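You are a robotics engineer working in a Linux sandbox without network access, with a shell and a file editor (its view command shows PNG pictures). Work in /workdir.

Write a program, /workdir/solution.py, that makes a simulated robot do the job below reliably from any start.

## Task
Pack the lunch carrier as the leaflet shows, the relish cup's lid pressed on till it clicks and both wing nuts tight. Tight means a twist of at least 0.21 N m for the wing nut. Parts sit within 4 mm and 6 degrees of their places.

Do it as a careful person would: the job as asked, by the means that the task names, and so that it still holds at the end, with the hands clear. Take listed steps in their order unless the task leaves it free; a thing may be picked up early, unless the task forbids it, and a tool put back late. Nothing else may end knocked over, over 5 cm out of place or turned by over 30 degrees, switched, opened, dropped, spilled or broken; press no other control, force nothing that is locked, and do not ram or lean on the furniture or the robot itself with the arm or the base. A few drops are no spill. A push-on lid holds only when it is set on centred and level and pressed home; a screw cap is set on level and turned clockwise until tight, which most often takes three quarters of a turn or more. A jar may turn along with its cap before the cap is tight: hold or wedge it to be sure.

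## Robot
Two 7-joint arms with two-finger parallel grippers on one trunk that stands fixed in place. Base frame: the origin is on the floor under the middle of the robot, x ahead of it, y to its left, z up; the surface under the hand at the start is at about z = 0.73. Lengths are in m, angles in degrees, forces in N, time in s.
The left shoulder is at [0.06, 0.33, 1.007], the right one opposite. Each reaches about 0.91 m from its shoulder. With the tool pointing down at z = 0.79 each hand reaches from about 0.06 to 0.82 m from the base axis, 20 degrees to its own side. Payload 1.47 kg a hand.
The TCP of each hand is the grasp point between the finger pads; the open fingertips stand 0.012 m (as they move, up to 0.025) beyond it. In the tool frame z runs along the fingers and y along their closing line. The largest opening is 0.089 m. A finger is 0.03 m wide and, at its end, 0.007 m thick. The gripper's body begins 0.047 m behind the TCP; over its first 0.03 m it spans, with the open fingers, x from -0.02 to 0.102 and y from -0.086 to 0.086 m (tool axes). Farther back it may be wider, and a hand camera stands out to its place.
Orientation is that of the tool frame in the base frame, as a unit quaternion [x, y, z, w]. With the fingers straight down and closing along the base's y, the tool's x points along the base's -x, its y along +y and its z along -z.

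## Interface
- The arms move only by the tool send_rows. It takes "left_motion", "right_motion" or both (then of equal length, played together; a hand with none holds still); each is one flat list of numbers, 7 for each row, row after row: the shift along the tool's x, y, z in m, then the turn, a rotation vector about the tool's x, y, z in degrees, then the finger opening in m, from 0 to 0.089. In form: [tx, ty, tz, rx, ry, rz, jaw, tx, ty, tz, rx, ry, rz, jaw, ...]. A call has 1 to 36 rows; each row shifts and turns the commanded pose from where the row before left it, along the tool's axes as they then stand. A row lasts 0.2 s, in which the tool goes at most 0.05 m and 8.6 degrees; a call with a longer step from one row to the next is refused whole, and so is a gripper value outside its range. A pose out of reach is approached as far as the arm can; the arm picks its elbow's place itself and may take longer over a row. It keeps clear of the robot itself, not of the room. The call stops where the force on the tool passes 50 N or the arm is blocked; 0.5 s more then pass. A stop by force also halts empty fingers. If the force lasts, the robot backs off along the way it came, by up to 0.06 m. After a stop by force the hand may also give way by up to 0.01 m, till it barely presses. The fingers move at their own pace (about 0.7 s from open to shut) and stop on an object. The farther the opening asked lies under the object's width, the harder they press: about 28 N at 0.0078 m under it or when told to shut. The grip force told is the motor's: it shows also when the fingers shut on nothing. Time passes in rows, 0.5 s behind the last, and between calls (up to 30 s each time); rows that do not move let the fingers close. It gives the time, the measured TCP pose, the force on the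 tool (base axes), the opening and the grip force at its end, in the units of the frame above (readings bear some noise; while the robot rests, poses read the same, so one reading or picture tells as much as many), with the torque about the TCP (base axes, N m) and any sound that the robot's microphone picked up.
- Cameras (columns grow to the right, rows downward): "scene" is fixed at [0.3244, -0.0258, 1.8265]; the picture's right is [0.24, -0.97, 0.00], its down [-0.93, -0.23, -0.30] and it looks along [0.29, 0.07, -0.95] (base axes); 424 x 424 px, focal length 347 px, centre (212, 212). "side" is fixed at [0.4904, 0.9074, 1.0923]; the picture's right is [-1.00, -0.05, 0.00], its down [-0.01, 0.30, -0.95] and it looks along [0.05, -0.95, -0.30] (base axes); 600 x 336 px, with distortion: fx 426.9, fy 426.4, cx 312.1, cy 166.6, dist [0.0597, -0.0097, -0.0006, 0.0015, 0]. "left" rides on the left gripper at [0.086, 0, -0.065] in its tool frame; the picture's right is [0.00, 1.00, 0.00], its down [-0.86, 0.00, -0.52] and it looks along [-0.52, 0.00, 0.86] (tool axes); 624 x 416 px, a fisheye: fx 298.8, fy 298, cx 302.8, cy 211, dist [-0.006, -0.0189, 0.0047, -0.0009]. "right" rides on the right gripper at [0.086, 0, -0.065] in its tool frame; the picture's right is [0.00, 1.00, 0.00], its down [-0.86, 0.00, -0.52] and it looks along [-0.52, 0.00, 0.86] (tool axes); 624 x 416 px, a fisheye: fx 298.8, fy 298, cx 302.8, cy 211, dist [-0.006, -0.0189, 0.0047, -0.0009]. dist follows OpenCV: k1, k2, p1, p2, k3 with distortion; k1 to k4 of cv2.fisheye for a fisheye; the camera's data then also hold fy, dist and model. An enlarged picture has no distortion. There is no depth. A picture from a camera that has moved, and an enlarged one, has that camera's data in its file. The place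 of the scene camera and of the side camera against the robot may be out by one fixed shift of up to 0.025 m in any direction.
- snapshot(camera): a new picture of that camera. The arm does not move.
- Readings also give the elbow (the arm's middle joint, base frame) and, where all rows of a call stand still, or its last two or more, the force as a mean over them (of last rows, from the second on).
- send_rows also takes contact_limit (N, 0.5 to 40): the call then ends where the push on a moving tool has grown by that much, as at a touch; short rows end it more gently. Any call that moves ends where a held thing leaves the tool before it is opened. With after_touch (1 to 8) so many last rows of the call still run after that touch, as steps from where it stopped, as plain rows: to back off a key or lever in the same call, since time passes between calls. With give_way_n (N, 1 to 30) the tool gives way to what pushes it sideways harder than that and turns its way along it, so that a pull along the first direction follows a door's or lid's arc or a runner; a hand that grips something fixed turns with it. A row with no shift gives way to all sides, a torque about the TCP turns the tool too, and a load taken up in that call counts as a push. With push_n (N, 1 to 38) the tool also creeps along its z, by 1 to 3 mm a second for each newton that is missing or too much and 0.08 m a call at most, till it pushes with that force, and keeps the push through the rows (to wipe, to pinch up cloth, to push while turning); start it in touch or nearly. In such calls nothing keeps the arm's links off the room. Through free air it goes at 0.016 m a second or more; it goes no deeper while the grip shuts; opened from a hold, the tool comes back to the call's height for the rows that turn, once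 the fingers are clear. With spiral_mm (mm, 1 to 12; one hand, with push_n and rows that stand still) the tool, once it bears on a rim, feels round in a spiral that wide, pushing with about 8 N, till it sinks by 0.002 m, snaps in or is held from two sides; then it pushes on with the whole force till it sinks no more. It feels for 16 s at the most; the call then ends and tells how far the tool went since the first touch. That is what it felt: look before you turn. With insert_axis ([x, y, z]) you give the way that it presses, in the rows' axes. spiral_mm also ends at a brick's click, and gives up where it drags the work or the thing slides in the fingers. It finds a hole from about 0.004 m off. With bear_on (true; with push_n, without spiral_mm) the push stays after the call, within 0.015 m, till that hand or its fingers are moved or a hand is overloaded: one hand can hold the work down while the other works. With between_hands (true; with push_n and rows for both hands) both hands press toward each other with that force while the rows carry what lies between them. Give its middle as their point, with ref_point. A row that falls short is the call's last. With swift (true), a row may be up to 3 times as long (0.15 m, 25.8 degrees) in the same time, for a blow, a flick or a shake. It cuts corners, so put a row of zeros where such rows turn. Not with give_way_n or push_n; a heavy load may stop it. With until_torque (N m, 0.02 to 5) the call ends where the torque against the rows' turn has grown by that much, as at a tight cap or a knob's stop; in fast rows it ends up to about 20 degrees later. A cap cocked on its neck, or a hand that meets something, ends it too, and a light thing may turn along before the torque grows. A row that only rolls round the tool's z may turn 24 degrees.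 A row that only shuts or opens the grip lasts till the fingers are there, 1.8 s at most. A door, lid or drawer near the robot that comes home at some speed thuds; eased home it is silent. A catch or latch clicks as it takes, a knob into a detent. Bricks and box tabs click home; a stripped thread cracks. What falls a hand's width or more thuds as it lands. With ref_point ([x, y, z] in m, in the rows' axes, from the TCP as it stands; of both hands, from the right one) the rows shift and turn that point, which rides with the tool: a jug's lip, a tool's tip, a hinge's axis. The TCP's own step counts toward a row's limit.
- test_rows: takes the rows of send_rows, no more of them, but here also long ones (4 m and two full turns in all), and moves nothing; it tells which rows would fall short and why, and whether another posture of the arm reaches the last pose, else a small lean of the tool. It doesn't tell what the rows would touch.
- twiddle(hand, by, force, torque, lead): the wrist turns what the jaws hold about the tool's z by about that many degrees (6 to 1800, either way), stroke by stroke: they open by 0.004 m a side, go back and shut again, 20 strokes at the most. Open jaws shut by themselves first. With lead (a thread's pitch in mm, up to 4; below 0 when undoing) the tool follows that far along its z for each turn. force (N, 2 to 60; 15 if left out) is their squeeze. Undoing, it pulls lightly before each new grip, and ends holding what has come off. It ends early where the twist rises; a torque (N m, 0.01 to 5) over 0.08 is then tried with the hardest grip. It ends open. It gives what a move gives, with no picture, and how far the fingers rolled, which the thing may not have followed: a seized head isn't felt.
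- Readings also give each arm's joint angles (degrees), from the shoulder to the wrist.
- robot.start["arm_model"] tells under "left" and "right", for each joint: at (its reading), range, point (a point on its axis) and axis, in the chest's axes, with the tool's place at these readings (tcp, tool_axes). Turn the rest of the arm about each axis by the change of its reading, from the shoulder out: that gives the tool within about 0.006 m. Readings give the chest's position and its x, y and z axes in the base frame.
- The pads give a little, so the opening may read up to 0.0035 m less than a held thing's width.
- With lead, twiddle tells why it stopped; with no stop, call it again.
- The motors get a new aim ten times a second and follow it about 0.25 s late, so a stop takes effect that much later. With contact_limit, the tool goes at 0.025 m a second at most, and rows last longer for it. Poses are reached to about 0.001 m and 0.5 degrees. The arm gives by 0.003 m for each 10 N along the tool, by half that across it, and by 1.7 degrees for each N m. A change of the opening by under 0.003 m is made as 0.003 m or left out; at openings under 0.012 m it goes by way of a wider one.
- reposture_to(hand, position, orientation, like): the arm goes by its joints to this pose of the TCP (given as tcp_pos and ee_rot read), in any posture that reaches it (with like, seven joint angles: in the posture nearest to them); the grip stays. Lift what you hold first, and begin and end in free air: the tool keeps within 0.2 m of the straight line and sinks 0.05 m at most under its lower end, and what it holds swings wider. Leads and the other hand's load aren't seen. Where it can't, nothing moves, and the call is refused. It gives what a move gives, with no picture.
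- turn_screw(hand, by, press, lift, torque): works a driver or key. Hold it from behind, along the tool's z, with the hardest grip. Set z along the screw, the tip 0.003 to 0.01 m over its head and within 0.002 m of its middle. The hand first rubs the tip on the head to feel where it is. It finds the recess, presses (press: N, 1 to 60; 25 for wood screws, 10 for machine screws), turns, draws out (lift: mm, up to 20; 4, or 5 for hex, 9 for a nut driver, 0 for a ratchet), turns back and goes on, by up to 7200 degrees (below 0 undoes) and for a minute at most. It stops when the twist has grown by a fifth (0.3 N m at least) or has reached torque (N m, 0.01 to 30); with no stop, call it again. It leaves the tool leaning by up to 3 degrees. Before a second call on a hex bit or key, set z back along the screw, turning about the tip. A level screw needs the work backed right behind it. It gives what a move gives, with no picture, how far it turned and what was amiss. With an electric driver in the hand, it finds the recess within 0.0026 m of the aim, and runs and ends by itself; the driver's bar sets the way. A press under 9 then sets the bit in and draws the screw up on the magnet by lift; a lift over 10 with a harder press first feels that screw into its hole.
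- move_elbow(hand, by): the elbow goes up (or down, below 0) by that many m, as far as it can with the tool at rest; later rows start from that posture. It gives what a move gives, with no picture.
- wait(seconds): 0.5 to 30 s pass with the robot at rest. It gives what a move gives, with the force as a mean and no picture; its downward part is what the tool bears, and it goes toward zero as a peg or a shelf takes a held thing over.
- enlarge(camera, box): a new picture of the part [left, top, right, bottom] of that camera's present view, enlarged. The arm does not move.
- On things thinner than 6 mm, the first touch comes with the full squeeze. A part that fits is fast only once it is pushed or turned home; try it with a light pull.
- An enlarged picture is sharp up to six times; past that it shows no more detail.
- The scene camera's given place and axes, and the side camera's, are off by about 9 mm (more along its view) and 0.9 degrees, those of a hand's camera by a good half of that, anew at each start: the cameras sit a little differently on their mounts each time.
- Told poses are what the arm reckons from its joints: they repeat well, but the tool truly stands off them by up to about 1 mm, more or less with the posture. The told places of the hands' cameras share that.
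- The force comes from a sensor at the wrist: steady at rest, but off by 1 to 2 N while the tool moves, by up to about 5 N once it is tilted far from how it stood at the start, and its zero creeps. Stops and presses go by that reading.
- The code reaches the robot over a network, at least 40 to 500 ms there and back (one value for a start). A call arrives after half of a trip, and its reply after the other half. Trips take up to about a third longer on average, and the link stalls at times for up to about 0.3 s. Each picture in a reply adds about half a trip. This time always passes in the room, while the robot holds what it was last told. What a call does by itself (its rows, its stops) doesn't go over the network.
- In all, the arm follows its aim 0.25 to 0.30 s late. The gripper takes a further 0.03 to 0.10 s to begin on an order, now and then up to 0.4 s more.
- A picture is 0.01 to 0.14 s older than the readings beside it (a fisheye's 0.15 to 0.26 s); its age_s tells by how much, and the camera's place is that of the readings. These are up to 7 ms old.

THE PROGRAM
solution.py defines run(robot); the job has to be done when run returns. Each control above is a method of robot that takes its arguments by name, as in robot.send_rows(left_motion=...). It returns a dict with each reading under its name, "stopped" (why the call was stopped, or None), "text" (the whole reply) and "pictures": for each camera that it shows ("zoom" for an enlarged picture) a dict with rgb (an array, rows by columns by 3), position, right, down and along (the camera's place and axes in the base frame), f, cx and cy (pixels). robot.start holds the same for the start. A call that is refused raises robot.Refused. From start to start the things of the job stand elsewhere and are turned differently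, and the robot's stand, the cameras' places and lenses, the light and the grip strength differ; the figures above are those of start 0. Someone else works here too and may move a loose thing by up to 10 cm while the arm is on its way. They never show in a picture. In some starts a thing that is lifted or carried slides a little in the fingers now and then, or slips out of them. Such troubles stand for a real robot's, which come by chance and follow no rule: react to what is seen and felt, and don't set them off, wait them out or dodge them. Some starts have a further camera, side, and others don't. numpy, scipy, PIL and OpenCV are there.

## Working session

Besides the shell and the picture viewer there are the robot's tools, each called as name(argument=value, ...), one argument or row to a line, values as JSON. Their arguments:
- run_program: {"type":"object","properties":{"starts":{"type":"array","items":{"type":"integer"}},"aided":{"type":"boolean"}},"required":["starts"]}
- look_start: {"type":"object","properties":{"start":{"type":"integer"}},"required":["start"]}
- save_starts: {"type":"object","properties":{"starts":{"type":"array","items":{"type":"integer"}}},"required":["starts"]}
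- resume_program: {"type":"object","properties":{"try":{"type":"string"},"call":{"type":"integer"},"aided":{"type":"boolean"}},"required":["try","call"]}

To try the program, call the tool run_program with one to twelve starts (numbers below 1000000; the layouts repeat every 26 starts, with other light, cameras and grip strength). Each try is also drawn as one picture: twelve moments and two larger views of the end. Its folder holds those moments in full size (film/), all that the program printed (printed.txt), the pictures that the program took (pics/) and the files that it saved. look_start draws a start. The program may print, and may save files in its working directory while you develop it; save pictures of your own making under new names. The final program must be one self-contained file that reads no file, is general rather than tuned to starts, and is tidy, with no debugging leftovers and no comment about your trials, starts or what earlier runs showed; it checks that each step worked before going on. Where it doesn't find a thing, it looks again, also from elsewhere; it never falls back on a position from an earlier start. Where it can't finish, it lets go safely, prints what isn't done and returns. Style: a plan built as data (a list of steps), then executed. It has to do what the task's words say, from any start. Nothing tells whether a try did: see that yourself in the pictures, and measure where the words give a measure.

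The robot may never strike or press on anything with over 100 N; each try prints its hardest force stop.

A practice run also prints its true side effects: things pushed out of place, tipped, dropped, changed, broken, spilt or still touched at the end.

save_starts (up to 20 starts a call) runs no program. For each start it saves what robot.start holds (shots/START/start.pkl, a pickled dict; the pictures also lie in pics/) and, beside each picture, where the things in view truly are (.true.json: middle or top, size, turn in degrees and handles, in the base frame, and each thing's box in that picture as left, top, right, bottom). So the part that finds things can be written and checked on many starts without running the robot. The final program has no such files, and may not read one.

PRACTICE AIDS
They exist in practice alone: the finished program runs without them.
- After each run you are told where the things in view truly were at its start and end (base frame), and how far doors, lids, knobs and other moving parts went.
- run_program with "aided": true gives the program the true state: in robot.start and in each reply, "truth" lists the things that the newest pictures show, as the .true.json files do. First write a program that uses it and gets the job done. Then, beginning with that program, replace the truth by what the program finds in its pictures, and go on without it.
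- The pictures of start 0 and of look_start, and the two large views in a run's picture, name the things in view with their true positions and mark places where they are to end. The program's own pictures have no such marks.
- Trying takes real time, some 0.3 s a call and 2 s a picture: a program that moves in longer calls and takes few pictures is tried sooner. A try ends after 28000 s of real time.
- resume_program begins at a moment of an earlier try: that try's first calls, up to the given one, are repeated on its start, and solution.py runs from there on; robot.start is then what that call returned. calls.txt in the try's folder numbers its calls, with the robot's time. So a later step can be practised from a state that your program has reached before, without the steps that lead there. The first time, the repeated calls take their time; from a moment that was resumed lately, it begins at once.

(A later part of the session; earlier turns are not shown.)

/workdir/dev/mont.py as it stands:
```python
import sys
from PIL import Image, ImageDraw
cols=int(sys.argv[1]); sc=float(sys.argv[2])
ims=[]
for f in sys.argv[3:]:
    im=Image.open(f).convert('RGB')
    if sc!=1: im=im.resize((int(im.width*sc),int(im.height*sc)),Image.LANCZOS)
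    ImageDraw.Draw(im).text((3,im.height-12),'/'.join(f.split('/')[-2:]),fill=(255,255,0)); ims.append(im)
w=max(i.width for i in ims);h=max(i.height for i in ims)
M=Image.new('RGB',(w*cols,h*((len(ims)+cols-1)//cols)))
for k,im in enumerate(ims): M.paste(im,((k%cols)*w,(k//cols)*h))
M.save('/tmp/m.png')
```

```bash
cd /workdir; sed -n 331,630p src/50_job.py; cat src/60_plan.py; cat dev/hooks.py; cat dev/x9.py; cat dev/t.sh; cat dev/lib.py; ls dev runs | head -150
```

```text
            rise = (hand.pose - seated)[2, 3]
            if rise < 2.3 * MM:
                return
            asked = shifted(hand.line_up(shifted(seated, aside + (rise + 3 * MM) * Z), 0.6 * MM), -(rise + 3 * MM) * Z)
        raise Trouble(f"the {hand.load.name} does not go down to its seat")

    def let_go(self, hand):
        """Opens the fingers and draws them off the part."""
        self.places[hand.load], hand.load = hand.pose @ hand.hold, None
        hand.set_jaw(hand.grip.opening)
        hand.go(hand.drawn_in(shifted(hand.pose, 0.04 * Z)), stride=0.012)

    def put_down(self, hand, place):
        """Sets what a hand holds down on the table or a board, at about that pose."""
        self.travel(hand, hand.drawn_in(shifted(place @ inv(hand.hold), 0.06 * Z)))
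        with contextlib.suppress(Trouble):
            self.check_hold(hand)
        hand.go(hand.drawn_in(shifted(place @ inv(hand.hold), 0.04 * Z)))
        hand.feel(shifted(place @ inv(hand.hold), -0.015 * Z), 3, stride=3 * MM)
        self.let_go(hand)

    def set_aside(self, part, grips, attitudes):
        """Moves a part to a free place where a pan stood, turned as one of the attitudes."""
        others, goals, self.aimed = self.obstacles(without=[part]), [], None
        for pan, T in itertools.product(PANS, attitudes):
            points, place = carry(T, part.skin), self.homes[pan][:3, 3]
            middle = (points.min(0) + points.max(0)) / 2
            if np.hypot(*(others - place)[:, :2].T).min() > np.hypot(*(points - middle)[:, :2].T).max() + 0.02:
                goals.append(shifted(T, flat(place - middle) + (BOARD_Z - points[:, 2].min()) * Z))
        goal = goals[self.choose(part, grips, goals, 0.04)[2]]
        hand = self.pick(part, grips, [goal], 0.04)
        self.check_hold(hand)
        self.put_down(hand, goal)

    def stand_up(self, handle):
        """Stands a fallen handle on its legs; if no grip will do that, it is first laid down pointing ahead."""
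        for hand in self.hands:
            self.survey(hand, SURVEY_SPOTS[0], NUTS)
        upright = [turn(Z, yaw) for yaw in range(0, 360, 15)]
        try:
            self.set_aside(handle, hoop_grips, upright)
        except OutOfReach:
            self.set_aside(handle, hoop_grips, [turn(Y, 90) @ turn(Z, yaw) for yaw in (90, 270)])
            self.set_aside(handle, hoop_grips, upright)

    def check_seat(self, hand, part, seat):
        if not sits(part, self.sight(hand, part, 3), seat):
            raise Trouble(f"the {part.name} does not sit as it should")
        self.pack(part)

    def pack(self, part):
        self.places[part], self.aimed = levelled(self.places[part]), None
        self.packed.append(part)

    def free_hands(self):
        """Takes the hands off the work, putting back whatever they still carry."""
        for hand in self.out[::-1]:
            hand.rest()
            hand.aim = hand.told
            if hand.load and hand.grips_something:
                self.lift_clear(hand)
                self.put_down(hand, self.homes[hand.load])
            elif hand.pose[2, 3] < self.ceiling:
                if hand.grips_something:
                    hand.set_jaw(hand.read("opening") + 0.012)
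                hand.load = None
                hand.go(hand.drawn_in(backed_off(hand.pose)), stride=8 * MM)
            hand.load = None

    def retire(self):
        self.free_hands()
        for hand in self.out[::-1]:
            self.park(hand)

    # The steps.

    def take_stock(self, frame):
        """With the hands free, looks anew for the loose parts and the carrier."""
        self.free_hands()
        self.places = {part: T for part, T in self.places.items() if part in [frame] + self.packed}
        for hand in self.hands:
            if hand.mount is CAMERA_MOUNT:
                self.calibrate(hand)
            self.survey(hand, SURVEY_SPOTS[0], LOOSE_PARTS)
        self.locate(frame)
        self.find_carrier()
        self.found.append(frame)

    def thread_on(self, part, grips, height):
        """Lowers a part over both rods till its foot is that high (mm) on the frame."""
        seats = [level(height * MM * Z, yaw) for yaw in (0, 180)]
        entry = (ROD_TOP - height) * MM - part.marks[0, 2]

        def tool(rise):
            return shifted(self.places[FRAME] @ seats[k], rise * Z) @ inv(hand.hold)

        goals, afresh = [self.places[FRAME] @ seat for seat in seats], not self.holder(part)
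        if afresh:
            if tilt_of(self.locate(part)) > 60:
                self.stand_up(part)
            hand, g, k = self.choose(part, grips, goals, entry + 0.025)
            self.find_rods(hand, shifted(goals[k], entry * Z) @ g.at)
        hand, k = self.fetch(part, grips, goals, entry + 0.025)
        near = self.find_rods(hand, tool(entry), known=afresh)
        self.travel(hand, hand.raised(tool(entry), self.ceiling))
        self.check_hold(hand)
        if not hand.feel(tool(entry + 0.011), 5, stride=5 * MM):
            raise Trouble(f"the {part.name} met something over the rods")
        asked = hand.line_up(tool(entry + 0.005), 0.7 * MM)
        if not hand.feel(shifted(asked, -0.017 * Z), 3, stride=1 * MM):
            raise Trouble(f"the {part.name} does not go over the rods")
        self.sight_rod(hand, near, 2)
        self.lower(hand, tool(0), shifted(asked, -(entry + 0.005) * Z))
        self.let_go(hand)
        self.check_seat(hand, part, self.places[FRAME] @ seats[k])

    def set_on(self, part, grips, support, height):
        """Sets a round part on the middle of another, with its foot that much (mm) higher than the other's."""
        def seat():
            return level(self.places[support][:3, 3] + height * MM * Z, 20 * k)

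        def tool(rise):
            return shifted(seat(), rise * Z) @ inv(hand.hold)

        goals = [level(self.places[support][:3, 3] + height * MM * Z, yaw) for yaw in range(0, 360, 20)]
        hand, k = self.fetch(part, grips, goals, 0.04)
        self.travel(hand, hand.drawn_in(tool(0.07)))
        self.sight(hand, support, 8)
        hand.go(tool(0.04), tool(0.025))
        self.check_hold(hand)
        self.sight(hand, support, 2)
        asked = hand.line_up(tool(0.012), 0.5 * MM)
        self.lower(hand, tool(0), shifted(asked, -0.012 * Z), 3, 1 * MM)
        self.let_go(hand)
        self.check_seat(hand, part, seat())

    def press_home(self, lid):
        """Presses on the middle of a lid till it is heard to click."""
        hand, g, _ = self.choose(lid, fingertip_presses(11.1), [self.places[lid]], 0.03)

        def tool(rise):
            return shifted(levelled(self.places[lid]), rise * Z) @ g.at

        def clicked():
            return any(word in sound for h in self.hands for sound in h.heard for word in ("snap", "click"))

        hand.jaw, self.aimed = 0, (lid, inv(self.places[FRAME]) @ self.places[lid])
        self.packed.remove(lid)
        self.travel(hand, tool(0.04))
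        self.sight(hand, lid, 4)
        hand.line_up(tool(0.005), 1 * MM)
        hand.bear_on(tool(0), 40, until=clicked)
        hand.go(tool(0.04), stride=8 * MM)
        if not clicked():
            raise Trouble(f"the {lid.name} does not click")
        self.check_seat(hand, lid, self.places[lid])
        self.fastened.append(lid)

    def two_views(self, hand, tip, near):
        """Two poses close to the pose near from which the camera sees a rod's tip from different sides."""
        obstacles, around, options = self.obstacles(), tip + 3 * MM * grid(SIDES, SIDES, (-2, 1)), []
        for shift in grid(span(0.03, 0.015), span(0.03, 0.015), (0, 0.015, 0.03, 0.045)):
            T = shifted(near, shift)
            if hand.sees(T, around, self.screens).all():
                effort = hand.strain(T) + self.cramp(T, hand.grip.opening, obstacles) + shift[2] / 0.045
                effort += sum(part is ROD and gap(T, P)[0] < 0.012 for part, P in self.tried)
                options.append((T, hand.lens(T).eye - tip, effort))
        pairs = [(a[2] + b[2] + 60 / (1 + angle_between(a[1], b[1])), a[0], b[0])
                 for a, b in itertools.combinations(options, 2)]
        effort, *poses = min(pairs, key=lambda pair: pair[0], default=[np.inf])
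        if not np.isfinite(effort):
            raise Trouble(f"the {hand.side} hand finds no place to look from")
        return poses

    def start_nut(self, nut):
        """Sets a nut on a free rod, so deep that the thread keeps it."""
        taken = [self.side_of(other) for other in NUTS if other in self.packed]
        seats = [level(np.array([side * ROD_X, 0, ROD_TOP - NUT_ENTRY]) * MM, yaw)
                 for side in SIDES if side not in taken for yaw in range(0, 360, 15)]

        def tool(rise):
            return shifted(self.places[FRAME] @ seats[k], rise * Z) @ inv(hand.hold)

        goals = [self.places[FRAME] @ seat for seat in seats]
        try:
            hand, k = self.fetch(nut, wing_grips, goals, 0.03)
        except OutOfReach:
            self.set_aside(nut, end_grips, [self.places[nut]])
            hand, k = self.fetch(nut, wing_grips, goals, 0.03)
        side, sightings = np.sign(seats[k][0, 3]), []
        self.travel(hand, hand.raised(tool(0.03), self.ceiling))
        for T in self.two_views(hand, rod_tip(self.places[FRAME], side)[:3, 3], tool(0.025)):
            if not (hand.feel(shifted(T, 0.01 * Z), 6, stride=5 * MM) and hand.feel(T, 6, stride=5 * MM)):
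                raise Trouble(f"the {hand.side} hand met something beside the rod")
            self.tried.append((ROD, T))
            sightings.append(self.sight_rod(hand, side, 5))
        self.fit_frame(sightings)
        hand.go(tool(0.025), stride=8 * MM)
        self.check_hold(hand)
        asked = hand.line_up(tool(0.009), 0.4 * MM)
        self.lower(hand, tool(0), shifted(asked, -0.009 * Z), 3, 1 * MM, beyond=2 * MM)
        self.let_go(hand)
        self.check_seat(hand, nut, self.places[FRAME] @ seats[k])

    def wing_poses(self, hand, nut):
        """The poses in which a hand holds a nut on its rod with room to turn it, the most room first."""
        at = levelled(self.places[nut])
        poses = [at @ g.at for g in face_grips(at)]
        return sorted([T for T in poses if -LAST_ROLL <= hand.roll(T) < LAST_ROLL - FINAL_TURN], key=hand.roll)

    def take_wings(self, hand, nut, like):
        """From just over a nut on its rod, measures it and closes the fingers on its wings."""
        at = levelled(self.sight(hand, nut, 5))
        T = min([at @ g.at for g in face_grips(at)], key=lambda T: gap(T, like)[1])
        asked = hand.line_up(shifted(T, 0.011 * Z), 0.9 * MM)
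        if not hand.feel(shifted(asked, -0.011 * Z), 5):
            raise Trouble(f"the fingers met something on their way round the {nut.name}")
        hand.set_jaw(0)
        if not 2 * MM < hand.read("opening") < 7 * MM:
            raise Trouble(f"the fingers do not lie on the wings of the {nut.name}")
        return inv(hand.pose) @ at

    def leave_wings(self, hand, nut, hold):
        self.places[nut] = hand.pose @ hold
        hand.set_jaw(WING_OPENING)
        hand.go(shifted(hand.pose, 0.02 * Z), stride=8 * MM)

    def run_down(self, nut):
        """Spins a nut down, half a turn at a time, till it meets the handle."""
        hand = min(self.hands, key=lambda h: h.strain(h.posed(self.places[nut][:3, 3] + 0.055 * Z, -Z, 0)))
        hand.jaw = WING_OPENING
        self.travel(hand, shifted(self.wing_poses(hand, nut)[0], 0.02 * Z))
        strokes = []
        while len(strokes) < 20 and strokes.count(False) < 3:
            hold = self.take_wings(hand, nut, hand.pose)
            strokes.append(hand.roll_by(min(180, LAST_ROLL - hand.roll(hand.pose)), 10, until_torque=0.13))
            self.leave_wings(hand, nut, hold)
            if not strokes[-1] and (self.places[nut] - self.places[FRAME])[2, 3] < (ROD_TOP - NUT_ENTRY - 2.5) * MM:
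                self.snug.append(nut)
                return self.find_carrier()
            hand.roll_by(hand.roll(self.wing_poses(hand, nut)[0]) - hand.roll(hand.pose), 20)
        raise Trouble(f"the {nut.name} does not come down on the handle")

    def pair_for(self, nut):
        """The hand that turns a nut and its pose; the other hand and a pose in which it bears on the pan lid."""
        lid = level(self.places[PAN_LID][:3, 3], yaw_of(self.places[FRAME]))
        presses, options = [lid @ T for T in leaning_presses()], []
        obstacles = self.obstacles(without=[PAN_LID, RED, CUP, CUP_LID])
        for turner, holder in itertools.permutations(self.hands):
            strains = [holder.strain(T) + holder.strain(backed_off(T)) for T in presses]
            for turning in self.wing_poses(turner, nut):
                options += [(turner.strain(turning) + strain / 2, turner, turning, holder, T)
                            for strain, T in zip(strains, presses)]
        least, choice = np.inf, None
        for effort, turner, turning, holder, T in sorted(options, key=lambda option: option[0]):
            if effort < least:
                apart = np.linalg.norm(turner.bones(turning)[:, None] - holder.bones(T), axis=2).min()
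                effort += max(0, 0.22 - apart) / 0.03 if apart > 0.14 else np.inf
            if effort < least:
                room = min(hands_apart(turning @ turn(Z, a), T) for a in (0, FINAL_TURN / 2, FINAL_TURN))
                effort += max(0, 0.05 - room) / 0.015 if room > 0.02 else np.inf
            for rise in (0.006, 0):
                if effort < least:
                    effort += self.cramp(shifted(T, rise * Z), 0, obstacles, -T[:3, 2], 7 * MM) / 2
            if effort < least:
                least, choice = effort, (turner, turning, holder, T)
        if choice is None:
            raise Trouble(f"the hands find no room to turn the {nut.name} and hold the carrier")
        return choice

    def held_stroke(self, nut):
        """Turns a nut on, with the other hand holding the carrier down, as far as there is room; True once tight."""
        turner, turning, holder, press = self.pair_for(nut)
        turner.jaw, holder.jaw = WING_OPENING, 0
        self.travel(turner, shifted(turning, 0.02 * Z))
        self.sight(turner, nut, 5)
        self.move(holder, backed_off(press))
        if not holder.feel(shifted(press, 0.006 * Z), 5, stride=5 * MM):
            raise Trouble(f"the {holder.side} hand met something over the pan lid")
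        holder.bear_on(press, 14)
        turner.rest()
        zero, tight = turner.read("wrist_torque")[2], False
        hold = self.take_wings(turner, nut, turning)
        while not tight and turner.roll(turner.pose) < LAST_ROLL and hands_apart(turner.pose @ turn(Z, 4), press) > 0.015:
            turner.roll_by(4, 2)
            if turner.read("wrist_torque")[2] - zero > TIGHT:
                turner.rest()
                tight = turner.read("wrist_torque")[2] - zero > TIGHT
        self.leave_wings(turner, nut, hold)
        holder.go(shifted(press, 0.006 * Z), backed_off(press), stride=8 * MM)
        self.park(holder)
        return tight

    def tighten(self, nut):
        for _ in range(5):
            tight = self.held_stroke(nut)
            self.find_carrier()
            if tight:
                return (self.checked if nut in self.fastened else self.fastened).append(nut)
        raise Trouble(f"the {nut.name} turns on without getting tight")


# ---------------------------------------------------------------- the plan

@dataclass(eq=False)
class Step:
    """action(job, part, *details) has worked once the part is in the job's list that outcome names."""

    text: str
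    action: object
    part: Shape
    outcome: str = "packed"
    details: tuple = ()

    def done(self, job):
        return self.part in getattr(job, self.outcome)


PLAN = [
    Step("look over the table and find the frame", Job.take_stock, FRAME, "found"),
    Step("thread the blue pan on the rods", Job.thread_on, BLUE, details=(wall_grips, 6)),
    Step("thread the yellow pan on the rods", Job.thread_on, YELLOW, details=(wall_grips, 44)),
    Step("thread the green pan on the rods", Job.thread_on, GREEN, details=(wall_grips, 82)),
    Step("thread the red pan on the rods", Job.thread_on, RED, details=(wall_grips, 120)),
    Step("set the relish cup in the red pan", Job.set_on, CUP, details=(round_grips(8, 46, 4, 3), RED, 8)),
    Step("set the lid on the relish cup", Job.set_on, CUP_LID, details=(round_grips(2, 53, 4, 3), CUP, 16)),
    Step("press the relish cup's lid home", Job.press_home, CUP_LID, "fastened"),
    Step("set the pan lid on the red pan", Job.set_on, PAN_LID, details=(round_grips(11, 24.8, 8, 10), RED, 36.5)),
    Step("thread the handle on the rods", Job.thread_on, HANDLE, details=(wood_grips, 154)),
    Step("set the first wing nut on a rod", Job.start_nut, NUTS[0]),
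    Step("spin the first wing nut down", Job.run_down, NUTS[0], "snug"),
    Step("set the second wing nut on the other rod", Job.start_nut, NUTS[1]),
    Step("spin the second wing nut down", Job.run_down, NUTS[1], "snug"),
    Step("tighten the first wing nut", Job.tighten, NUTS[0], "fastened"),
    Step("tighten the second wing nut", Job.tighten, NUTS[1], "fastened"),
    Step("make sure that the first wing nut is still tight", Job.tighten, NUTS[0], "checked"),
]

ATTEMPTS = 8


def run(robot):
    """Carries out the first step that is not done, again and again. After a trouble that is the look round,
    unless the part is still in the hand and gets one more try from there."""
    job, failures = Job(robot), []
    while step := next((step for step in PLAN if not step.done(job)), None):
        try:
            step.action(job, step.part, *step.details)
        except (Trouble, robot.Refused) as trouble:
            print(f"Could not {step.text}: {trouble}.")
            failures.append(step)
            if failures.count(step) % 2 == 0 or not job.holder(step.part):
                job.found.clear()
            if failures.count(step) == ATTEMPTS:
                break
    for _ in range(ATTEMPTS):
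        try:
            job.retire()
            break
        except (Trouble, robot.Refused) as trouble:
            print(f"Could not take the hands away: {trouble}.")
    undone = [step.text for step in PLAN[1:] if not step.done(job)]
    print(f"Not done: {'; '.join(undone)}." if undone else "The carrier is packed and both wing nuts are tight.")


import pickle, time as _time
np.set_printoptions(suppress=True,precision=1,linewidth=220)
LOG=[]; CALLS=[]; LAST={'clock':0,'truth':[]}
def P6(T): return f"{T[:3,3]*1000} y{yaw_of(T):.1f} t{tilt_of(T):.1f}"
def V6(T): return untwist(T)*[1e3,1e3,1e3,57.3,57.3,57.3]
class Spy:
    def __init__(s,r): s.r=r; s.start=r.start; s.Refused=r.Refused; s.n=0
    def __getattr__(s,k):
        f=getattr(s.r,k)
        def g(**a):
            r=f(**a); s.n+=1; LAST['n']=s.n
            if 'clock' in r: LAST['clock']=r['clock']
            if k not in('enlarge','snapshot','test_rows'):
                side='left' if 'left_motion' in a or a.get('hand')=='left' else 'right' if 'right_motion' in a or a.get('hand')=='right' else LAST.get('side','left'); LAST['side']=side
                CALLS.append(f"{s.n} {r['clock']:.1f} {k} {side[0]} rows{len(a.get(side+'_motion',[]))//7} { {x:y for x,y in a.items() if 'motion' not in x} } "+' '.join(f"{x[0:3]}={r[side+'_'+x]}" for x in('tcp_pos','ee_rot','force','wrist_torque','opening','grasp_force','joint angles'))+f" {r['stopped'] or ''}")
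            if r.get('truth'): LAST['truth']=r['truth']
            snd=[l for l in r.get('text','').split('\n') if any(w in l.lower() for w in('sound','click','thud','heard','crack'))]
            if snd: say('SOUND',[x[:200] for x in snd],[k for k in r if 'sound' in k])
            if r.get('stopped'): say('stop:',r['stopped'][:110]) if 'as much as was asked' not in r['stopped'] else 0
            return r
        return g
TRACE=[]
def say(*a): TRACE.append(f"[{LAST.get('n',0)} {LAST['clock']:.0f}s] "+' '.join(str(x) for x in a))
_print=print
def print(*a): say('>>>',*a); _print(f"[{LAST.get('n',0)} {LAST['clock']:.0f}s]",*a)
_view=Hand.view
def _v(self,picture):
    v=_view(self,picture); v.rec=dict(n=LAST.get('n',0),side=self.side,picture=picture,mount=self.mount,opening=v.opening,fits={},truth=LAST['truth'],hold=self.hold); LOG.append(v.rec); return v
Hand.view=_v
_match=match
def match(shape,T,views):
    q=_match(shape,T,views)
    for v in views:
        if hasattr(v,'rec') and q>=v.rec['fits'].get(shape.name,(-1,))[0]-(1 if len(views)>1 else 0): v.rec['fits'][shape.name]=(q,T,v.project(carry(T,seen_outline(shape,T,v)[:,:3])))
    return q
def dump():
    open('log.txt','w').write('\n'.join(CALLS)); open('trace.txt','w').write('\n'.join(TRACE)+'\n')
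    for r in LOG:
        im=r['picture']['rgb'].copy(); y=14
        for name,(q,T,px) in r['fits'].items():
            if q>.3:
                for u,v in px: cv2.circle(im,(int(round(u)),int(round(v))),1,(0,255,255),-1)
            cv2.putText(im,f"{name} {q:.2f}",(3,y+14),0,.5,(255,255,0)); y+=14
        cv2.putText(im,f"#{r['n']} {r['side']}",(3,14),0,.5,(255,255,0))
        cv2.imwrite(f"v{r['n']:04d}.jpg",im[...,::-1])
        r['picture']=dict(r['picture'],rgb=cv2.imencode('.jpg',r['picture']['rgb'],[cv2.IMWRITE_JPEG_QUALITY,97,cv2.IMWRITE_JPEG_SAMPLING_FACTOR,cv2.IMWRITE_JPEG_SAMPLING_FACTOR_444])[1])
    pickle.dump(LOG,open('views.pkl','wb'))
def st(h,tag=''):
    say(tag,h.side[0],P6(h.pose),'lag',V6(inv(h.aim)@h.told)[:3],'F',h.read('force'),'M',np.array2string(h.read('wrist_torque'),precision=2),'jaw',round(float(h.read('opening'))*1000,1),h.read('grasp_force'))

def trace(cls,name,after):
    f=getattr(cls,name)
    def g(self,*a,**k):
        r=f(self,*a,**k); after(self,r,*a,**k); return r
    setattr(cls,name,g)
def tr(name):
    c=[t for t in LAST['truth'] if all(w in t['name'] for w in name.split())]
    return [(np.round(np.array(t['centre'])*1000,1).tolist(),t.get('yaw'),t.get('tilt')) for t in c]
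trace(Job,'check_hold',lambda j,r,h: say('hold vs plan',V6(h.grip.at@h.hold),f"q{LOG[-1]['fits'].get(h.load.name,[0])[0]:.2f}",'jaw',round(float(h.read('opening'))*1000,1),h.read('grasp_force')))
trace(Job,'choose',lambda j,r,part,*a: say('==',part.name,r[0].side,'grip',P6(r[1].at),'at',P6(j.places[part])))
trace(Job,'fit_frame',lambda j,r,S: say('frame',P6(j.places[FRAME]),'miss %.2f'%(frame_from(j.places[FRAME],S)[1]*1000)))
trace(Job,'sight',lambda j,r,h,part,reach: say('sight',part.name,P6(r),f"q{LOG[-1]['fits'].get(part.name,[0])[0]:.2f}"))
trace(Hand,'line_up',lambda h,r,goal,tol: say('lined',(h.pose-goal)[:3,3]*1000,'asked',(r-goal)[:3,3]*1000))
trace(Hand,'feel',lambda h,r,*a,**k: say('feel',r,'load' if h.load else 'tool',P6(h.pose@h.hold if h.load else h.pose),'F',h.read('force')))
import base64,zlib
def checkpoint(job,tag):
    names={p:p.name for p in LOOSE_PARTS+NUTS+[ROD]}
    d=dict(places={names[p]:T for p,T in job.places.items()},packed=[names[p] for p in job.packed],out=[h.side for h in job.out],snug=[names[p] for p in job.snug],fastened=[names[p] for p in job.fastened],checked=[names[p] for p in job.checked],
           homes={names[p]:T for p,T in job.homes.items()},found=[names[p] for p in job.found],aimed=job.aimed and (names[job.aimed[0]],job.aimed[1]),tried=[(names[p],T) for p,T in job.tried],
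           hands=[{k:v for k,v in vars(h).items() if k in('state','bias','mount','jaw','aim','hold','heard')}|dict(load=h.load and h.load.name,grip=getattr(h,'grip',None) and vars(h.grip)) for h in job.hands],
           start={k:v for k,v in job.robot.start.items() if k not in('pictures','truth')},
           pics={s:dict(job.robot.start['pictures'][s]) for s in('left','right')},n=LAST['n'])
    for h in d['hands']: h['state']={k:v for k,v in h['state'].items() if k not in('pictures','truth')}
    for s in d['pics']: d['pics'][s]['rgb']=d['pics'][s]['rgb']*0
    d['uncalibrated']=[h.side for h in job.hands if h.mount is CAMERA_MOUNT]
    open(f"ck_{LAST['n']}.txt",'w').write("CK='"+base64.b64encode(zlib.compress(pickle.dumps(d))).decode()+"'\n"); say('checkpoint',tag,LAST['n'])
def restore(robot):
    d=pickle.loads(zlib.decompress(base64.b64decode(CK))); parts={p.name:p for p in LOOSE_PARTS+NUTS+[ROD]}
    robot=Spy(robot); robot.start=dict(d['start'],pictures=d['pics']); robot.n=LAST['n']=d['n']; job=Job(robot)
    job.places={parts[n]:T for n,T in d['places'].items()}; job.packed=[parts[n] for n in d['packed']]
    for h,v in zip(job.hands,d['hands']):
        vars(h).update(v); h.load=parts.get(v['load']); h.grip=v['grip'] and Grip(**({'shut':0.02,'cost':0,'grounded':False}|{k:x for k,x in v['grip'].items() if k!='width'}))
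        if h.side in d.get('out',[d.get('busy')]): job.out.append(h)
    job.snug=[parts[n] for n in d.get('snug',[])]; job.fastened=[parts[n] for n in d.get('fastened',[])]
    job.checked=[parts[n] for n in d.get('checked',[])]
    job.homes={parts[n]:T for n,T in d.get('homes',{}).items()}; job.found=[parts[n] for n in d.get('found',['frame'])]
    job.aimed=d.get('aimed') and (parts[d['aimed'][0]],d['aimed'][1]); job.tried=[(parts[n],T) for n,T in d.get('tried',[])]
    return job
trace(Hand,'bear_on',lambda h,r,*a,**k: st(h,'bearing'))
trace(Hand,'roll_by',lambda h,r,deg,step,**k: st(h,f'rolled {deg:.0f} {r}') if step<15 else 0)
trace(Job,'sight_rod',lambda j,r,h,side,reach: say('rod',r[2]*1000,'was',rod_tip(j.places[FRAME],side)[:3,3]*1000,'elev %.0f'%(90-angle_between(r[1]-r[2],Z)),f"q{LOG[-1]['fits'].get('rod',[0])[0]:.2f}"))
trace(Job,'follow',lambda j,r,top,seen: say('follow',top.name,P6(seen),f"q{LOG[-1]['fits'].get(top.name,[0])[0]:.2f}",'frame',P6(j.places[FRAME])))
trace(Job,'survey',lambda j,r,h,where,parts: say('survey',h.side[0],where,' '.join(f'{k}:{v[0]:.2f}' for k,v in LOG[-1]['fits'].items()),'known',len(j.places)))
trace(Job,'pair_for',lambda j,r,nut: say('pair',r[0].side,P6(r[1]),'holder',P6(r[3])))


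_run=run
def _wrap(step):
    f=step.action
    def g(job,*a):
        say('####',step.text)
        try: f(job,*a)
        finally: checkpoint(job,step.text)
    step.action=g
for _s in PLAN: _wrap(_s)
def run(robot):
    t0=_time.time()
    try:
        if 'CK' in globals():
            job=restore(robot); globals()['Job']=lambda r: job; _run(job.robot)
        else: _run(Spy(robot))
    finally:
        say('real time',round(_time.time()-t0),'cpu',round(_time.process_time())); dump()
#!/bin/bash
# t.sh RUN lo hi [width]
awk -F'[[ ]' -v a=$2 -v b=$3 '$2>=a && $2<=b' /workdir/runs/$1/trace.txt | grep -v checkpoint | cut -c1-${4:-170}
import glob,pickle,sys,time
from PIL import Image, ImageDraw
for f in sorted(glob.glob('/workdir/src/*.py')): exec(compile(open(f).read(),f,'exec'))
np.set_printoptions(suppress=True,linewidth=200,precision=2)
def draw(view,P,col=(0,255,255),im=None):
    if im is None: im=view.rgb.copy()
    for u,v in view.project(P[:,:3]):
        if abs(u)<1e4 and abs(v)<1e4: cv2.circle(im,(int(round(u)),int(round(v))),1,col,-1)
    return im
def sheet(ims,cols,sc=1,labels=None,out='/tmp/m.png'):
    ims=[Image.fromarray(i) for i in ims]
    if sc!=1: ims=[i.resize((int(i.width*sc),int(i.height*sc)),Image.LANCZOS) for i in ims]
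    w=max(i.width for i in ims);h=max(i.height for i in ims)
    M=Image.new('RGB',(w*cols,h*((len(ims)+cols-1)//cols)))
    for k,im in enumerate(ims):
        if labels: ImageDraw.Draw(im).text((3,3),str(labels[k]),fill=(255,255,0))
        M.paste(im,((k%cols)*w,(k//cols)*h))
    M.save(out)
def load(run):
    out={}
    for r in pickle.load(open(f'/workdir/runs/{run}/views.pkl','rb')):
        p=dict(r['picture'],rgb=cv2.imdecode(r['picture']['rgb'],1)); v=View(p,r['mount'],r['opening']); v.rec=r; out[r['n']]=v
    return out
def P6(T): return f"{(T[:3,3]*1000).round(2)} y{yaw_of(T):.2f} t{tilt_of(T):.1f}"
def V6(T): return untwist(T)*[1e3,1e3,1e3,57.3,57.3,57.3]
dev:
ba.py
base.py
cal.py
chk1.py
ed.py
fing.py
fing2.py
fing3.py
fing4.py
fing5.py
fing6.py
fit2.py
fit3.py
fit4.py
fith.py
fith2.py
fitparts.py
geo.py
hold1.py
hooks.py
lib.py
lie1.py
lie2.py
mc1.py
mont.py
montage.py
plan.py
plan2.py
plan3.py
showlog.py
t.sh
tq.py
truths.py
vs.py
x1.py
x2.py
x3.py
x4.py
x5.py
x6.py
x7.py
x8.py
x9.py
zb.py

runs:
003_start9
004_start6
005_start0
006_start13
006_start14
006_start18
006_start22
006_start8
007_start6
008_start0
008_start11
008_start15
008_start7
009_start11
009_start15
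009_start21
010_start6
011_start6
012_start6
013_start6
014_start6
015_start6
016_start6
017_start6
018_start6
019_start6
020_start6
021_start6
022_start6
023_start6
024_start6
025_start6
026_start6
027_start6
028_start6
028_start7
029_start100
029_start101
029_start102
029_start103
029_start104
029_start105
030_start106
030_start107
030_start108
030_start109
030_start110
030_start111
030_start112
030_start113
030_start114
030_start115
030_start116
030_start117
```

```bash
cd /workdir; for r in runs/030_*; do echo $r; grep -E ">>>" $r/trace.txt | cut -c1-160; done; dev/t.sh 030_start117 0 2000 | sed -n '/thread the handle/,/first wing nut on a rod/p'
```

```text
runs/030_start106
[1102 1986s] >>> The carrier is packed and both wing nuts are tight.
runs/030_start107
[662 1306s] >>> Could not set the second wing nut on the other rod: the right arm was stopped: stopped in row 7 (right hand): the held thing left the tool; the 
[1081 2145s] >>> The carrier is packed and both wing nuts are tight.
runs/030_start108
[1037 1711s] >>> The carrier is packed and both wing nuts are tight.
runs/030_start109
[104 169s] >>> Could not thread the blue pan on the rods: the blue pan does not go down to its seat.
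[315 493s] >>> Could not thread the red pan on the rods: the red pan does not go over the rods.
[393 594s] >>> Could not thread the red pan on the rods: the red pan does not go down to its seat.
[593 890s] >>> Could not set the pan lid on the red pan: the left arm was stopped: stopped in row 12 (left hand): the held thing left the tool; the commanded po
[702 1044s] >>> Could not thread the handle on the rods: the handle does not sit as it should.
[1354 2100s] >>> The carrier is packed and both wing nuts are tight.
runs/030_start110
[145 239s] >>> Could not thread the yellow pan on the rods: the yellow pan does not go over the rods.
[187 297s] >>> Could not thread the yellow pan on the rods: the left arm was stopped: stopped in row 5 (left hand): the held thing left the tool; the commanded 
[315 497s] >>> Could not set the relish cup in the red pan: the relish cup is no longer where it was.
[1275 1912s] >>> The carrier is packed and both wing nuts are tight.
runs/030_start111
[44 92s] >>> Could not thread the blue pan on the rods: the right arm was stopped: stopped in row 4 (right hand): the held thing left the tool; the commanded po
[87 173s] >>> Could not thread the blue pan on the rods: the right arm was stopped: stopped in row 4 (right hand): the held thing left the tool; the commanded p
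[198 373s] >>> Could not thread the blue pan on the rods: the blue pan does not go down to its seat.
[201 378s] >>> Could not thread the blue pan on the rods: the blue pan is not in the fingers as it was.
[484 891s] >>> Could not set the lid on the relish cup: the relish cup lid is no longer where it was.
[519 962s] >>> Could not set the lid on the relish cup: the left arm was stopped: stopped in row 8 (left hand): the held thing left the tool; the commanded pose
[558 1038s] >>> Could not set the lid on the relish cup: the relish cup lid is no longer where it was.
[604 1142s] >>> Could not set the lid on the relish cup: the relish cup lid is no longer where it was.
[646 1227s] >>> Could not set the lid on the relish cup: the relish cup lid is no longer where it was.
[695 1332s] >>> Could not set the lid on the relish cup: the relish cup lid is no longer where it was.
[736 1419s] >>> Could not set the lid on the relish cup: the relish cup lid is no longer where it was.
[776 1504s] >>> Could not set the lid on the relish cup: the relish cup lid is no longer where it was.
[779 1515s] >>> Not done: set the lid on the relish cup; press the relish cup's lid home; set the pan lid on the red pan; thread the handle on the rods; set the
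runs/030_start112
[1011 1579s] >>> The carrier is packed and both wing nuts are tight.
runs/030_start113
[346 645s] >>> Could not set the pan lid on the red pan: the pan lid is no longer where it was.
[1051 1960s] >>> The carrier is packed and both wing nuts are tight.
runs/030_start114
[854 1515s] >>> Could not tighten the first wing nut: the first wing nut is no longer where it was.
[889 1572s] >>> Could not look over the table and find the frame: the carrier is nowhere to be seen.
[922 1630s] >>> Could not tighten the first wing nut: the first wing nut is no longer where it was.
[1106 1959s] >>> The carrier is packed and both wing nuts are tight.
runs/030_start115
[105 196s] >>> Could not thread the yellow pan on the rods: the yellow pan does not go over the rods.
[996 1752s] >>> The carrier is packed and both wing nuts are tight.
runs/030_start116
[1021 1556s] >>> The carrier is packed and both wing nuts are tight.
runs/030_start117
[272 435s] >>> Could not set the lid on the relish cup: the relish cup lid is no longer where it was.
[947 1573s] >>> The carrier is packed and both wing nuts are tight.
[373 599s] #### thread the handle on the rods
[373 599s] == handle right grip [ 0.  -0.  76.5] y-0.0 t180.0 at [ 734.9 -210.   735.5] y89.9 t0.6
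[379 612s] rod [632.9   4.7 930. ] was [633.4   4.5 930.5] elev 75 q0.84
[383 617s] rod [487.5  33.4 929.8] was [488.2  33.2 930.5] elev 75 q0.75
[383 617s] frame [560.4  19.  730.5] y168.8 t0.0 miss 0.10
[383 617s] == handle right grip [ 0.  -0.  76.5] y-0.0 t180.0 at [ 734.9 -210.   735.5] y89.9 t0.6
[387 626s] sight handle [ 733.4 -210.2  735.4] y89.9 t0.3 q0.84
[387 626s] == handle right grip [ 0.  -0.  76.5] y-0.0 t180.0 at [ 733.4 -210.2  735.4] y89.9 t0.3
[391 630s] sight handle [ 733.6 -209.8  736.2] y89.9 t0.4 q0.86
[393 634s] feel True tool [ 736.1 -209.9  814.6] y89.8 t179.4 F [ 1.  -0.3 -0.5]
[397 638s] hold vs plan [-0.9  2.4 -1.5  2.   0.3  0.4] q0.80 jaw 15.2 25.3
[401 648s] rod [633.    4.7 930. ] was [633.    4.7 930.5] elev 73 q0.75
[405 652s] hold vs plan [-0.9  3.4 -1.2  2.8  0.6  0. ] q0.81 jaw 15.2 25.9
[406 656s] feel True load [562.   19.8 909.5] y-11.4 t0.5 F [ 0.6 -0.5 -1.5]
[411 662s] lined [-0.1  0.   0.1] asked [-0.7 -0.5  0.2]
[412 666s] feel True load [561.2  19.  887.2] y-10.9 t0.1 F [ 0.7 -0.3 -1.2]
[415 669s] rod [633.    4.6 929.6] was [633.    4.7 930.5] elev 80 q0.79
[416 671s] feel False load [562.   18.8 885.3] y-10.9 t0.1 F [ 0.5 -0.5 -0.3]
[421 676s] sight handle [561.8  19.  885.2] y-10.9 t0.2 q0.77
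[421 676s] #### set the first wing nut on a rod
```

```bash
cd /workdir; cat dev/tq.py; python dev/tq.py 030_start106 030_start108 030_start112 030_start113 | cut -c1-250; cat dev/ed.py dev/vs.py
```

```text
import sys,re,glob
for run in sys.argv[1:]:
    print('=====',run)
    cur=None; out=[]
    for l in open(f'runs/{run}/trace.txt'):
        if '####' in l:
            if out: print(cur,' '.join(out))
            cur=l.split('####')[1].strip()[:28]; out=[]; n=0
        m=re.search(r'rolled (\d+) (\w+) .* M \[(.*?)\]',l)
        if m:
            tz=float(m.group(3).split()[2])
            if int(m.group(1))<=4: out.append(f'{tz*100:.0f}')
            else: out.append('T' if m.group(2)=='True' else 'F')
        m=re.search(r'sight (\w+) wing nut \[(.*?)\]',l)
        if m and ('tight' in cur): out.append('z'+m.group(2).split()[2])
        m=re.search(r'sight handle \[(.*?)\]',l)
        if m and float(m.group(1).split()[2])>800: out.append('z'+m.group(1).split()[2])
    if out: print(cur,' '.join(out))
===== 030_start106
thread the handle on the rod z884.5
spin the first wing nut down T T T T T T T T T T T T F
spin the second wing nut dow T T T T T T T T T T T F
tighten the first wing nut z919.5 z919.2 41 41 44 48 50 66 58 65 69
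tighten the second wing nut z919.3 z919.3 7 9 9 9 9 9 12 9 11 12 14 19 19 18 15 15 18 14 21 20 23 21 22 25 31 24 28 28 34 35 33 42 39 42 46 47 55 z919.1 z919.2 54
make sure that the first win 69
===== 030_start108
thread the handle on the rod z884.8
spin the first wing nut down T T T T T T T T T T T T F
spin the second wing nut dow T T T T T T T T T T T T F
tighten the first wing nut z919.4 z919.5 14 15 18 19 25 26 29 33 39 42 46 48 54
tighten the second wing nut z919.4 z919.2 16 19 19 21 25 25 27 29 36 39 41 44 47 48 57
make sure that the first win 55 58
===== 030_start112
thread the handle on the rod z885.
spin the first wing nut down T T T T T T T T T T T T F
spin the second wing nut dow T T T T T T T T T T T F
tighten the first wing nut z918.9 z919.1 42 44 41 45 54
tighten the second wing nut z917.9 z917.9 13 12 13 16 20 22 21 24 25 28 29 33 36 35 39 48 47 48 56
make sure that the first win 65
===== 030_start113
thread the handle on the rod z884.6
spin the first wing nut down T T T T T T T T T T T T F
spin the second wing nut dow T T T T T T T T T T T F
tighten the first wing nut z919.7 z919.8 31 32 34 39 50 48 53 57
tighten the second wing nut z915.8 z916.1 19 17 6 18 17 23 23 29 29 33 36 37 37 38 46 49 53 62 60 63
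make sure that the first win 63
def sub(path, old, new):
    path='/workdir/src/'+path; s=open(path).read(); assert s.count(old)==1, (s.count(old), path, old[:70])
    open(path,'w').write(s.replace(old,new))
def between(path, start, end, new):
    path='/workdir/src/'+path; s=open(path).read(); assert s.count(start)==1,(s.count(start),start); a=s.index(start); b=s.index(end,a+1) if end else len(s)
    open(path,'w').write(s[:a]+new+s[b:])
import sys,glob,subprocess
run=sys.argv[1]; lo,hi=int(sys.argv[2]),int(sys.argv[3]); cols=sys.argv[4] if len(sys.argv)>4 else '4'; sc=sys.argv[5] if len(sys.argv)>5 else '0.75'
fs=[f for f in sorted(glob.glob(f'/workdir/runs/{run}/v[0-9]*.jpg')) if lo<=int(f[-8:-4])<=hi]
print([f[-8:-4] for f in fs]); subprocess.run(['python','/workdir/dev/mont.py',cols,sc]+fs)
```

```bash
cd /workdir; ls runs/030_start108 | grep -v '^v0\|^v1\|^ck_'; cat runs/030_start108/printed.txt; grep -n "wait" runs/030_start108/log.txt | tail -22 | cut -c1-230; tail -75 runs/030_start108/log.txt | cut -c1-220 | head -5
```

```text
calls.txt
film
film.png
log.txt
pics
printed.txt
solution.py
trace.txt
views.pkl
[1037 1711s] The carrier is packed and both wing nuts are tight.
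839:972 1591.1 wait l rows0 {'seconds': 0.5} tcp=[0.5725, -0.0043, 0.9538] ee_=[0.999, -0.04, -0.002, -0.001] for=[1.1, -1.2, 3.2] wri=[0.08, 0.0, 0.32] ope=0.0044 gra=22.8 joi=[23.6, 29.5, 12.8, 79.8, -6.6, 71.6, 32.3] 
840:973 1592.3 wait l rows0 {'seconds': 0.5} tcp=[0.5725, -0.0043, 0.9538] ee_=[0.999, -0.041, -0.001, -0.001] for=[1.5, -1.3, 2.6] wri=[0.04, -0.19, 0.24] ope=0.0044 gra=23.3 joi=[23.6, 29.4, 12.8, 79.9, -6.6, 71.6, 32.2] 
841:974 1593.6 wait l rows0 {'seconds': 0.5} tcp=[0.5725, -0.0043, 0.9538] ee_=[0.999, -0.042, -0.001, -0.001] for=[0.9, -0.8, 3.2] wri=[0.06, -0.04, 0.2] ope=0.0039 gra=23.1 joi=[23.6, 29.4, 12.8, 79.9, -6.6, 71.6, 32.1] 
843:976 1595.9 wait l rows0 {'seconds': 0.5} tcp=[0.5725, -0.0043, 0.9538] ee_=[0.997, -0.075, -0.001, 0.0] for=[1.3, -1.5, 2.5] wri=[0.02, -0.17, 0.37] ope=0.0044 gra=22.9 joi=[23.1, 29.4, 13.4, 80.0, -6.9, 71.4, 28.5] 
844:977 1597.2 wait l rows0 {'seconds': 0.5} tcp=[0.5725, -0.0043, 0.9538] ee_=[0.997, -0.076, -0.001, 0.0] for=[1.1, -1.6, 3.0] wri=[0.1, -0.08, 0.28] ope=0.0044 gra=22.3 joi=[23.1, 29.4, 13.5, 80.0, -6.9, 71.5, 28.4] 
846:979 1599.5 wait l rows0 {'seconds': 0.5} tcp=[0.5725, -0.0043, 0.9538] ee_=[0.994, -0.107, 0.001, 0.0] for=[0.7, -1.2, 3.3] wri=[0.09, -0.12, 0.38] ope=0.0044 gra=23.1 joi=[22.7, 29.3, 14.0, 80.2, -7.2, 71.2, 25.0] 
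847:980 1600.8 wait l rows0 {'seconds': 0.5} tcp=[0.5726, -0.0043, 0.9538] ee_=[0.994, -0.109, 0.001, 0.0] for=[0.4, -1.2, 3.4] wri=[0.14, -0.15, 0.28] ope=0.0044 gra=22.7 joi=[22.7, 29.3, 14.0, 80.3, -7.2, 71.1, 24.8] 
848:981 1602.0 wait l rows0 {'seconds': 0.5} tcp=[0.5726, -0.0043, 0.9537] ee_=[0.994, -0.11, 0.001, 0.0] for=[1.1, -1.1, 2.8] wri=[0.05, -0.18, 0.24] ope=0.0044 gra=22.7 joi=[22.7, 29.3, 14.1, 80.3, -7.2, 71.1, 24.7] 
850:983 1604.4 wait l rows0 {'seconds': 0.5} tcp=[0.5727, -0.0043, 0.9539] ee_=[0.99, -0.142, 0.0, -0.003] for=[2.0, 0.0, 2.6] wri=[0.03, -0.28, 0.44] ope=0.0044 gra=23.0 joi=[22.5, 29.6, 14.5, 79.8, -7.8, 71.7, 21.4] 
851:984 1605.6 wait l rows0 {'seconds': 0.5} tcp=[0.5727, -0.0043, 0.9539] ee_=[0.99, -0.143, 0.0, -0.003] for=[1.9, 0.3, 2.8] wri=[0.03, -0.3, 0.36] ope=0.0044 gra=23.1 joi=[22.5, 29.7, 14.6, 79.8, -7.8, 71.7, 21.3] 
859:992 1622.3 wait l rows0 {'seconds': 0.5} tcp=[0.5013, -0.0758, 1.0393] ee_=[0.985, -0.003, 0.172, -0.002] for=[-0.7, -0.8, 0.8] wri=[0.1, -0.06, 0.04] ope=0.0884 gra=0.1 joi=[35.4, 13.5, 13.9, 93.3, -20.5, 61.8, 56.1] 
864:999 1642.4 wait r rows0 {'seconds': 0.5} tcp=[0.5282, -0.1471, 0.9734] ee_=[0.483, 0.876, 0.0, -0.002] for=[-0.4, 0.5, 0.3] wri=[-0.1, -0.07, 0.0] ope=0.0161 gra=0.1 joi=[40.8, 6.5, -20.4, 108.5, 2.6, 65.6, -102.9] 
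865:1000 1643.6 wait r rows0 {'seconds': 0.5} tcp=[0.5282, -0.147, 0.9733] ee_=[0.483, 0.876, 0.0, -0.002] for=[-0.6, 0.7, 0.6] wri=[-0.13, -0.09, 0.0] ope=0.0161 gra=0.0 joi=[40.8, 6.5, -20.4, 108.5, 2.6, 65.6, -102.9] 
869:1005 1657.3 wait l rows0 {'seconds': 0.5} tcp=[0.5177, -0.0264, 0.9248] ee_=[0.492, 0.668, -0.334, 0.448] for=[-0.1, -1.0, 0.9] wri=[0.16, 0.05, 0.08] ope=0.0 gra=19.8 joi=[29.5, 11.6, -3.3, 128.4, 110.1, 46.4, 41.4] 
870:1006 1658.5 wait l rows0 {'seconds': 0.5} tcp=[0.5177, -0.0264, 0.9248] ee_=[0.492, 0.668, -0.333, 0.447] for=[0.0, -1.0, 0.9] wri=[0.17, 0.06, 0.06] ope=0.0 gra=20.3 joi=[29.5, 11.6, -3.3, 128.4, 110.1, 46.4, 41.4] 
879:1016 1670.1 wait r rows0 {'seconds': 0.5} tcp=[0.5275, -0.1453, 0.9633] ee_=[0.473, 0.881, 0.0, -0.001] for=[-0.8, 0.5, 0.5] wri=[-0.11, -0.12, 0.0] ope=0.0161 gra=0.0 joi=[40.6, 7.0, -20.1, 109.6, 2.8, 64.0, -104.0] 
880:1017 1671.3 wait r rows0 {'seconds': 0.5} tcp=[0.5275, -0.1453, 0.9633] ee_=[0.473, 0.881, 0.0, -0.001] for=[-0.7, 0.6, 0.4] wri=[-0.12, -0.11, -0.01] ope=0.0161 gra=0.1 joi=[40.6, 7.0, -20.1, 109.6, 2.8, 64.0, -104.0] 
884:1021 1676.8 wait r rows0 {'seconds': 0.5} tcp=[0.5275, -0.1451, 0.9539] ee_=[0.497, 0.868, 0.001, 0.0] for=[-1.0, -0.3, 3.5] wri=[-0.14, -0.02, 0.44] ope=0.0047 gra=23.3 joi=[40.6, 7.3, -20.0, 110.9, 3.0, 62.2, -101.0] 
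885:1022 1678.0 wait r rows0 {'seconds': 0.5} tcp=[0.5275, -0.1451, 0.9538] ee_=[0.499, 0.867, 0.002, -0.001] for=[-1.2, -0.2, 3.5] wri=[-0.14, -0.02, 0.38] ope=0.0044 gra=23.3 joi=[40.6, 7.3, -20.0, 110.9, 3.1, 62.2, -100.9] 
886:1023 1679.2 wait r rows0 {'seconds': 0.5} tcp=[0.5274, -0.145, 0.9538] ee_=[0.499, 0.866, 0.002, -0.001] for=[-1.3, -0.1, 3.7] wri=[-0.09, 0.02, 0.32] ope=0.0044 gra=23.8 joi=[40.6, 7.3, -20.0, 110.9, 3.1, 62.2, -100.9] 
888:1025 1681.6 wait r rows0 {'seconds': 0.5} tcp=[0.5274, -0.145, 0.9538] ee_=[0.524, 0.852, 0.001, -0.002] for=[-2.6, 0.1, 3.8] wri=[-0.09, -0.03, 0.53] ope=0.0047 gra=23.6 joi=[40.6, 7.4, -20.1, 110.8, 3.2, 62.3, -97.6] 
896:1033 1703.3 wait r rows0 {'seconds': 0.5} tcp=[0.5009, -0.0762, 1.0394] ee_=[0.986, 0.001, 0.169, 0.0] for=[-1.2, 1.0, -1.0] wri=[-0.17, -0.23, -0.07] ope=0.0884 gra=0.0 joi=[42.5, -6.7, -8.2, 117.7, -14.7, 53.4, 41.3] 
957 1573.0 send_rows l rows2 {} tcp=[0.5722, -0.0039, 0.954] ee_=[0.979, 0.203, 0.001, -0.002] for=[0.8, -0.9, 2.9] wri=[0.07, -0.1, 0.25] ope=0.0044 gra=22.3 joi=[26.8, 29.0, 8.5, 80.2, -4.5, 71.3, 59.1] 
958 1574.2 send_rows l rows2 {} tcp=[0.5722, -0.0039, 0.954] ee_=[0.985, 0.17, 0.001, 0.0] for=[0.7, -0.9, 2.9] wri=[0.02, -0.16, 0.25] ope=0.0044 gra=22.8 joi=[26.4, 28.9, 9.1, 80.4, -4.7, 71.1, 55.4] 
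959 1575.3 send_rows l rows2 {} tcp=[0.5722, -0.004, 0.954] ee_=[0.991, 0.135, 0.001, -0.002] for=[0.5, -0.9, 2.9] wri=[0.03, -0.07, 0.27] ope=0.0044 gra=23.2 joi=[26.0, 29.1, 9.7, 80.1, -5.2, 71.4, 51.6] 
960 1576.5 send_rows l rows2 {} tcp=[0.5722, -0.0041, 0.9539] ee_=[0.995, 0.099, 0.001, -0.001] for=[1.2, -0.8, 3.3] wri=[0.05, -0.08, 0.29] ope=0.0044 gra=22.5 joi=[25.5, 29.0, 10.3, 80.3, -5.4, 71.2, 47.6] 
961 1577.7 send_rows l rows2 {} tcp=[0.5723, -0.0041, 0.9539] ee_=[0.998, 0.066, 0.001, -0.001] for=[1.0, -0.9, 2.9] wri=[0.0, -0.05, 0.36] ope=0.0044 gra=23.1 joi=[25.0, 29.1, 10.9, 80.2, -5.7, 71.3, 44.1] 
```

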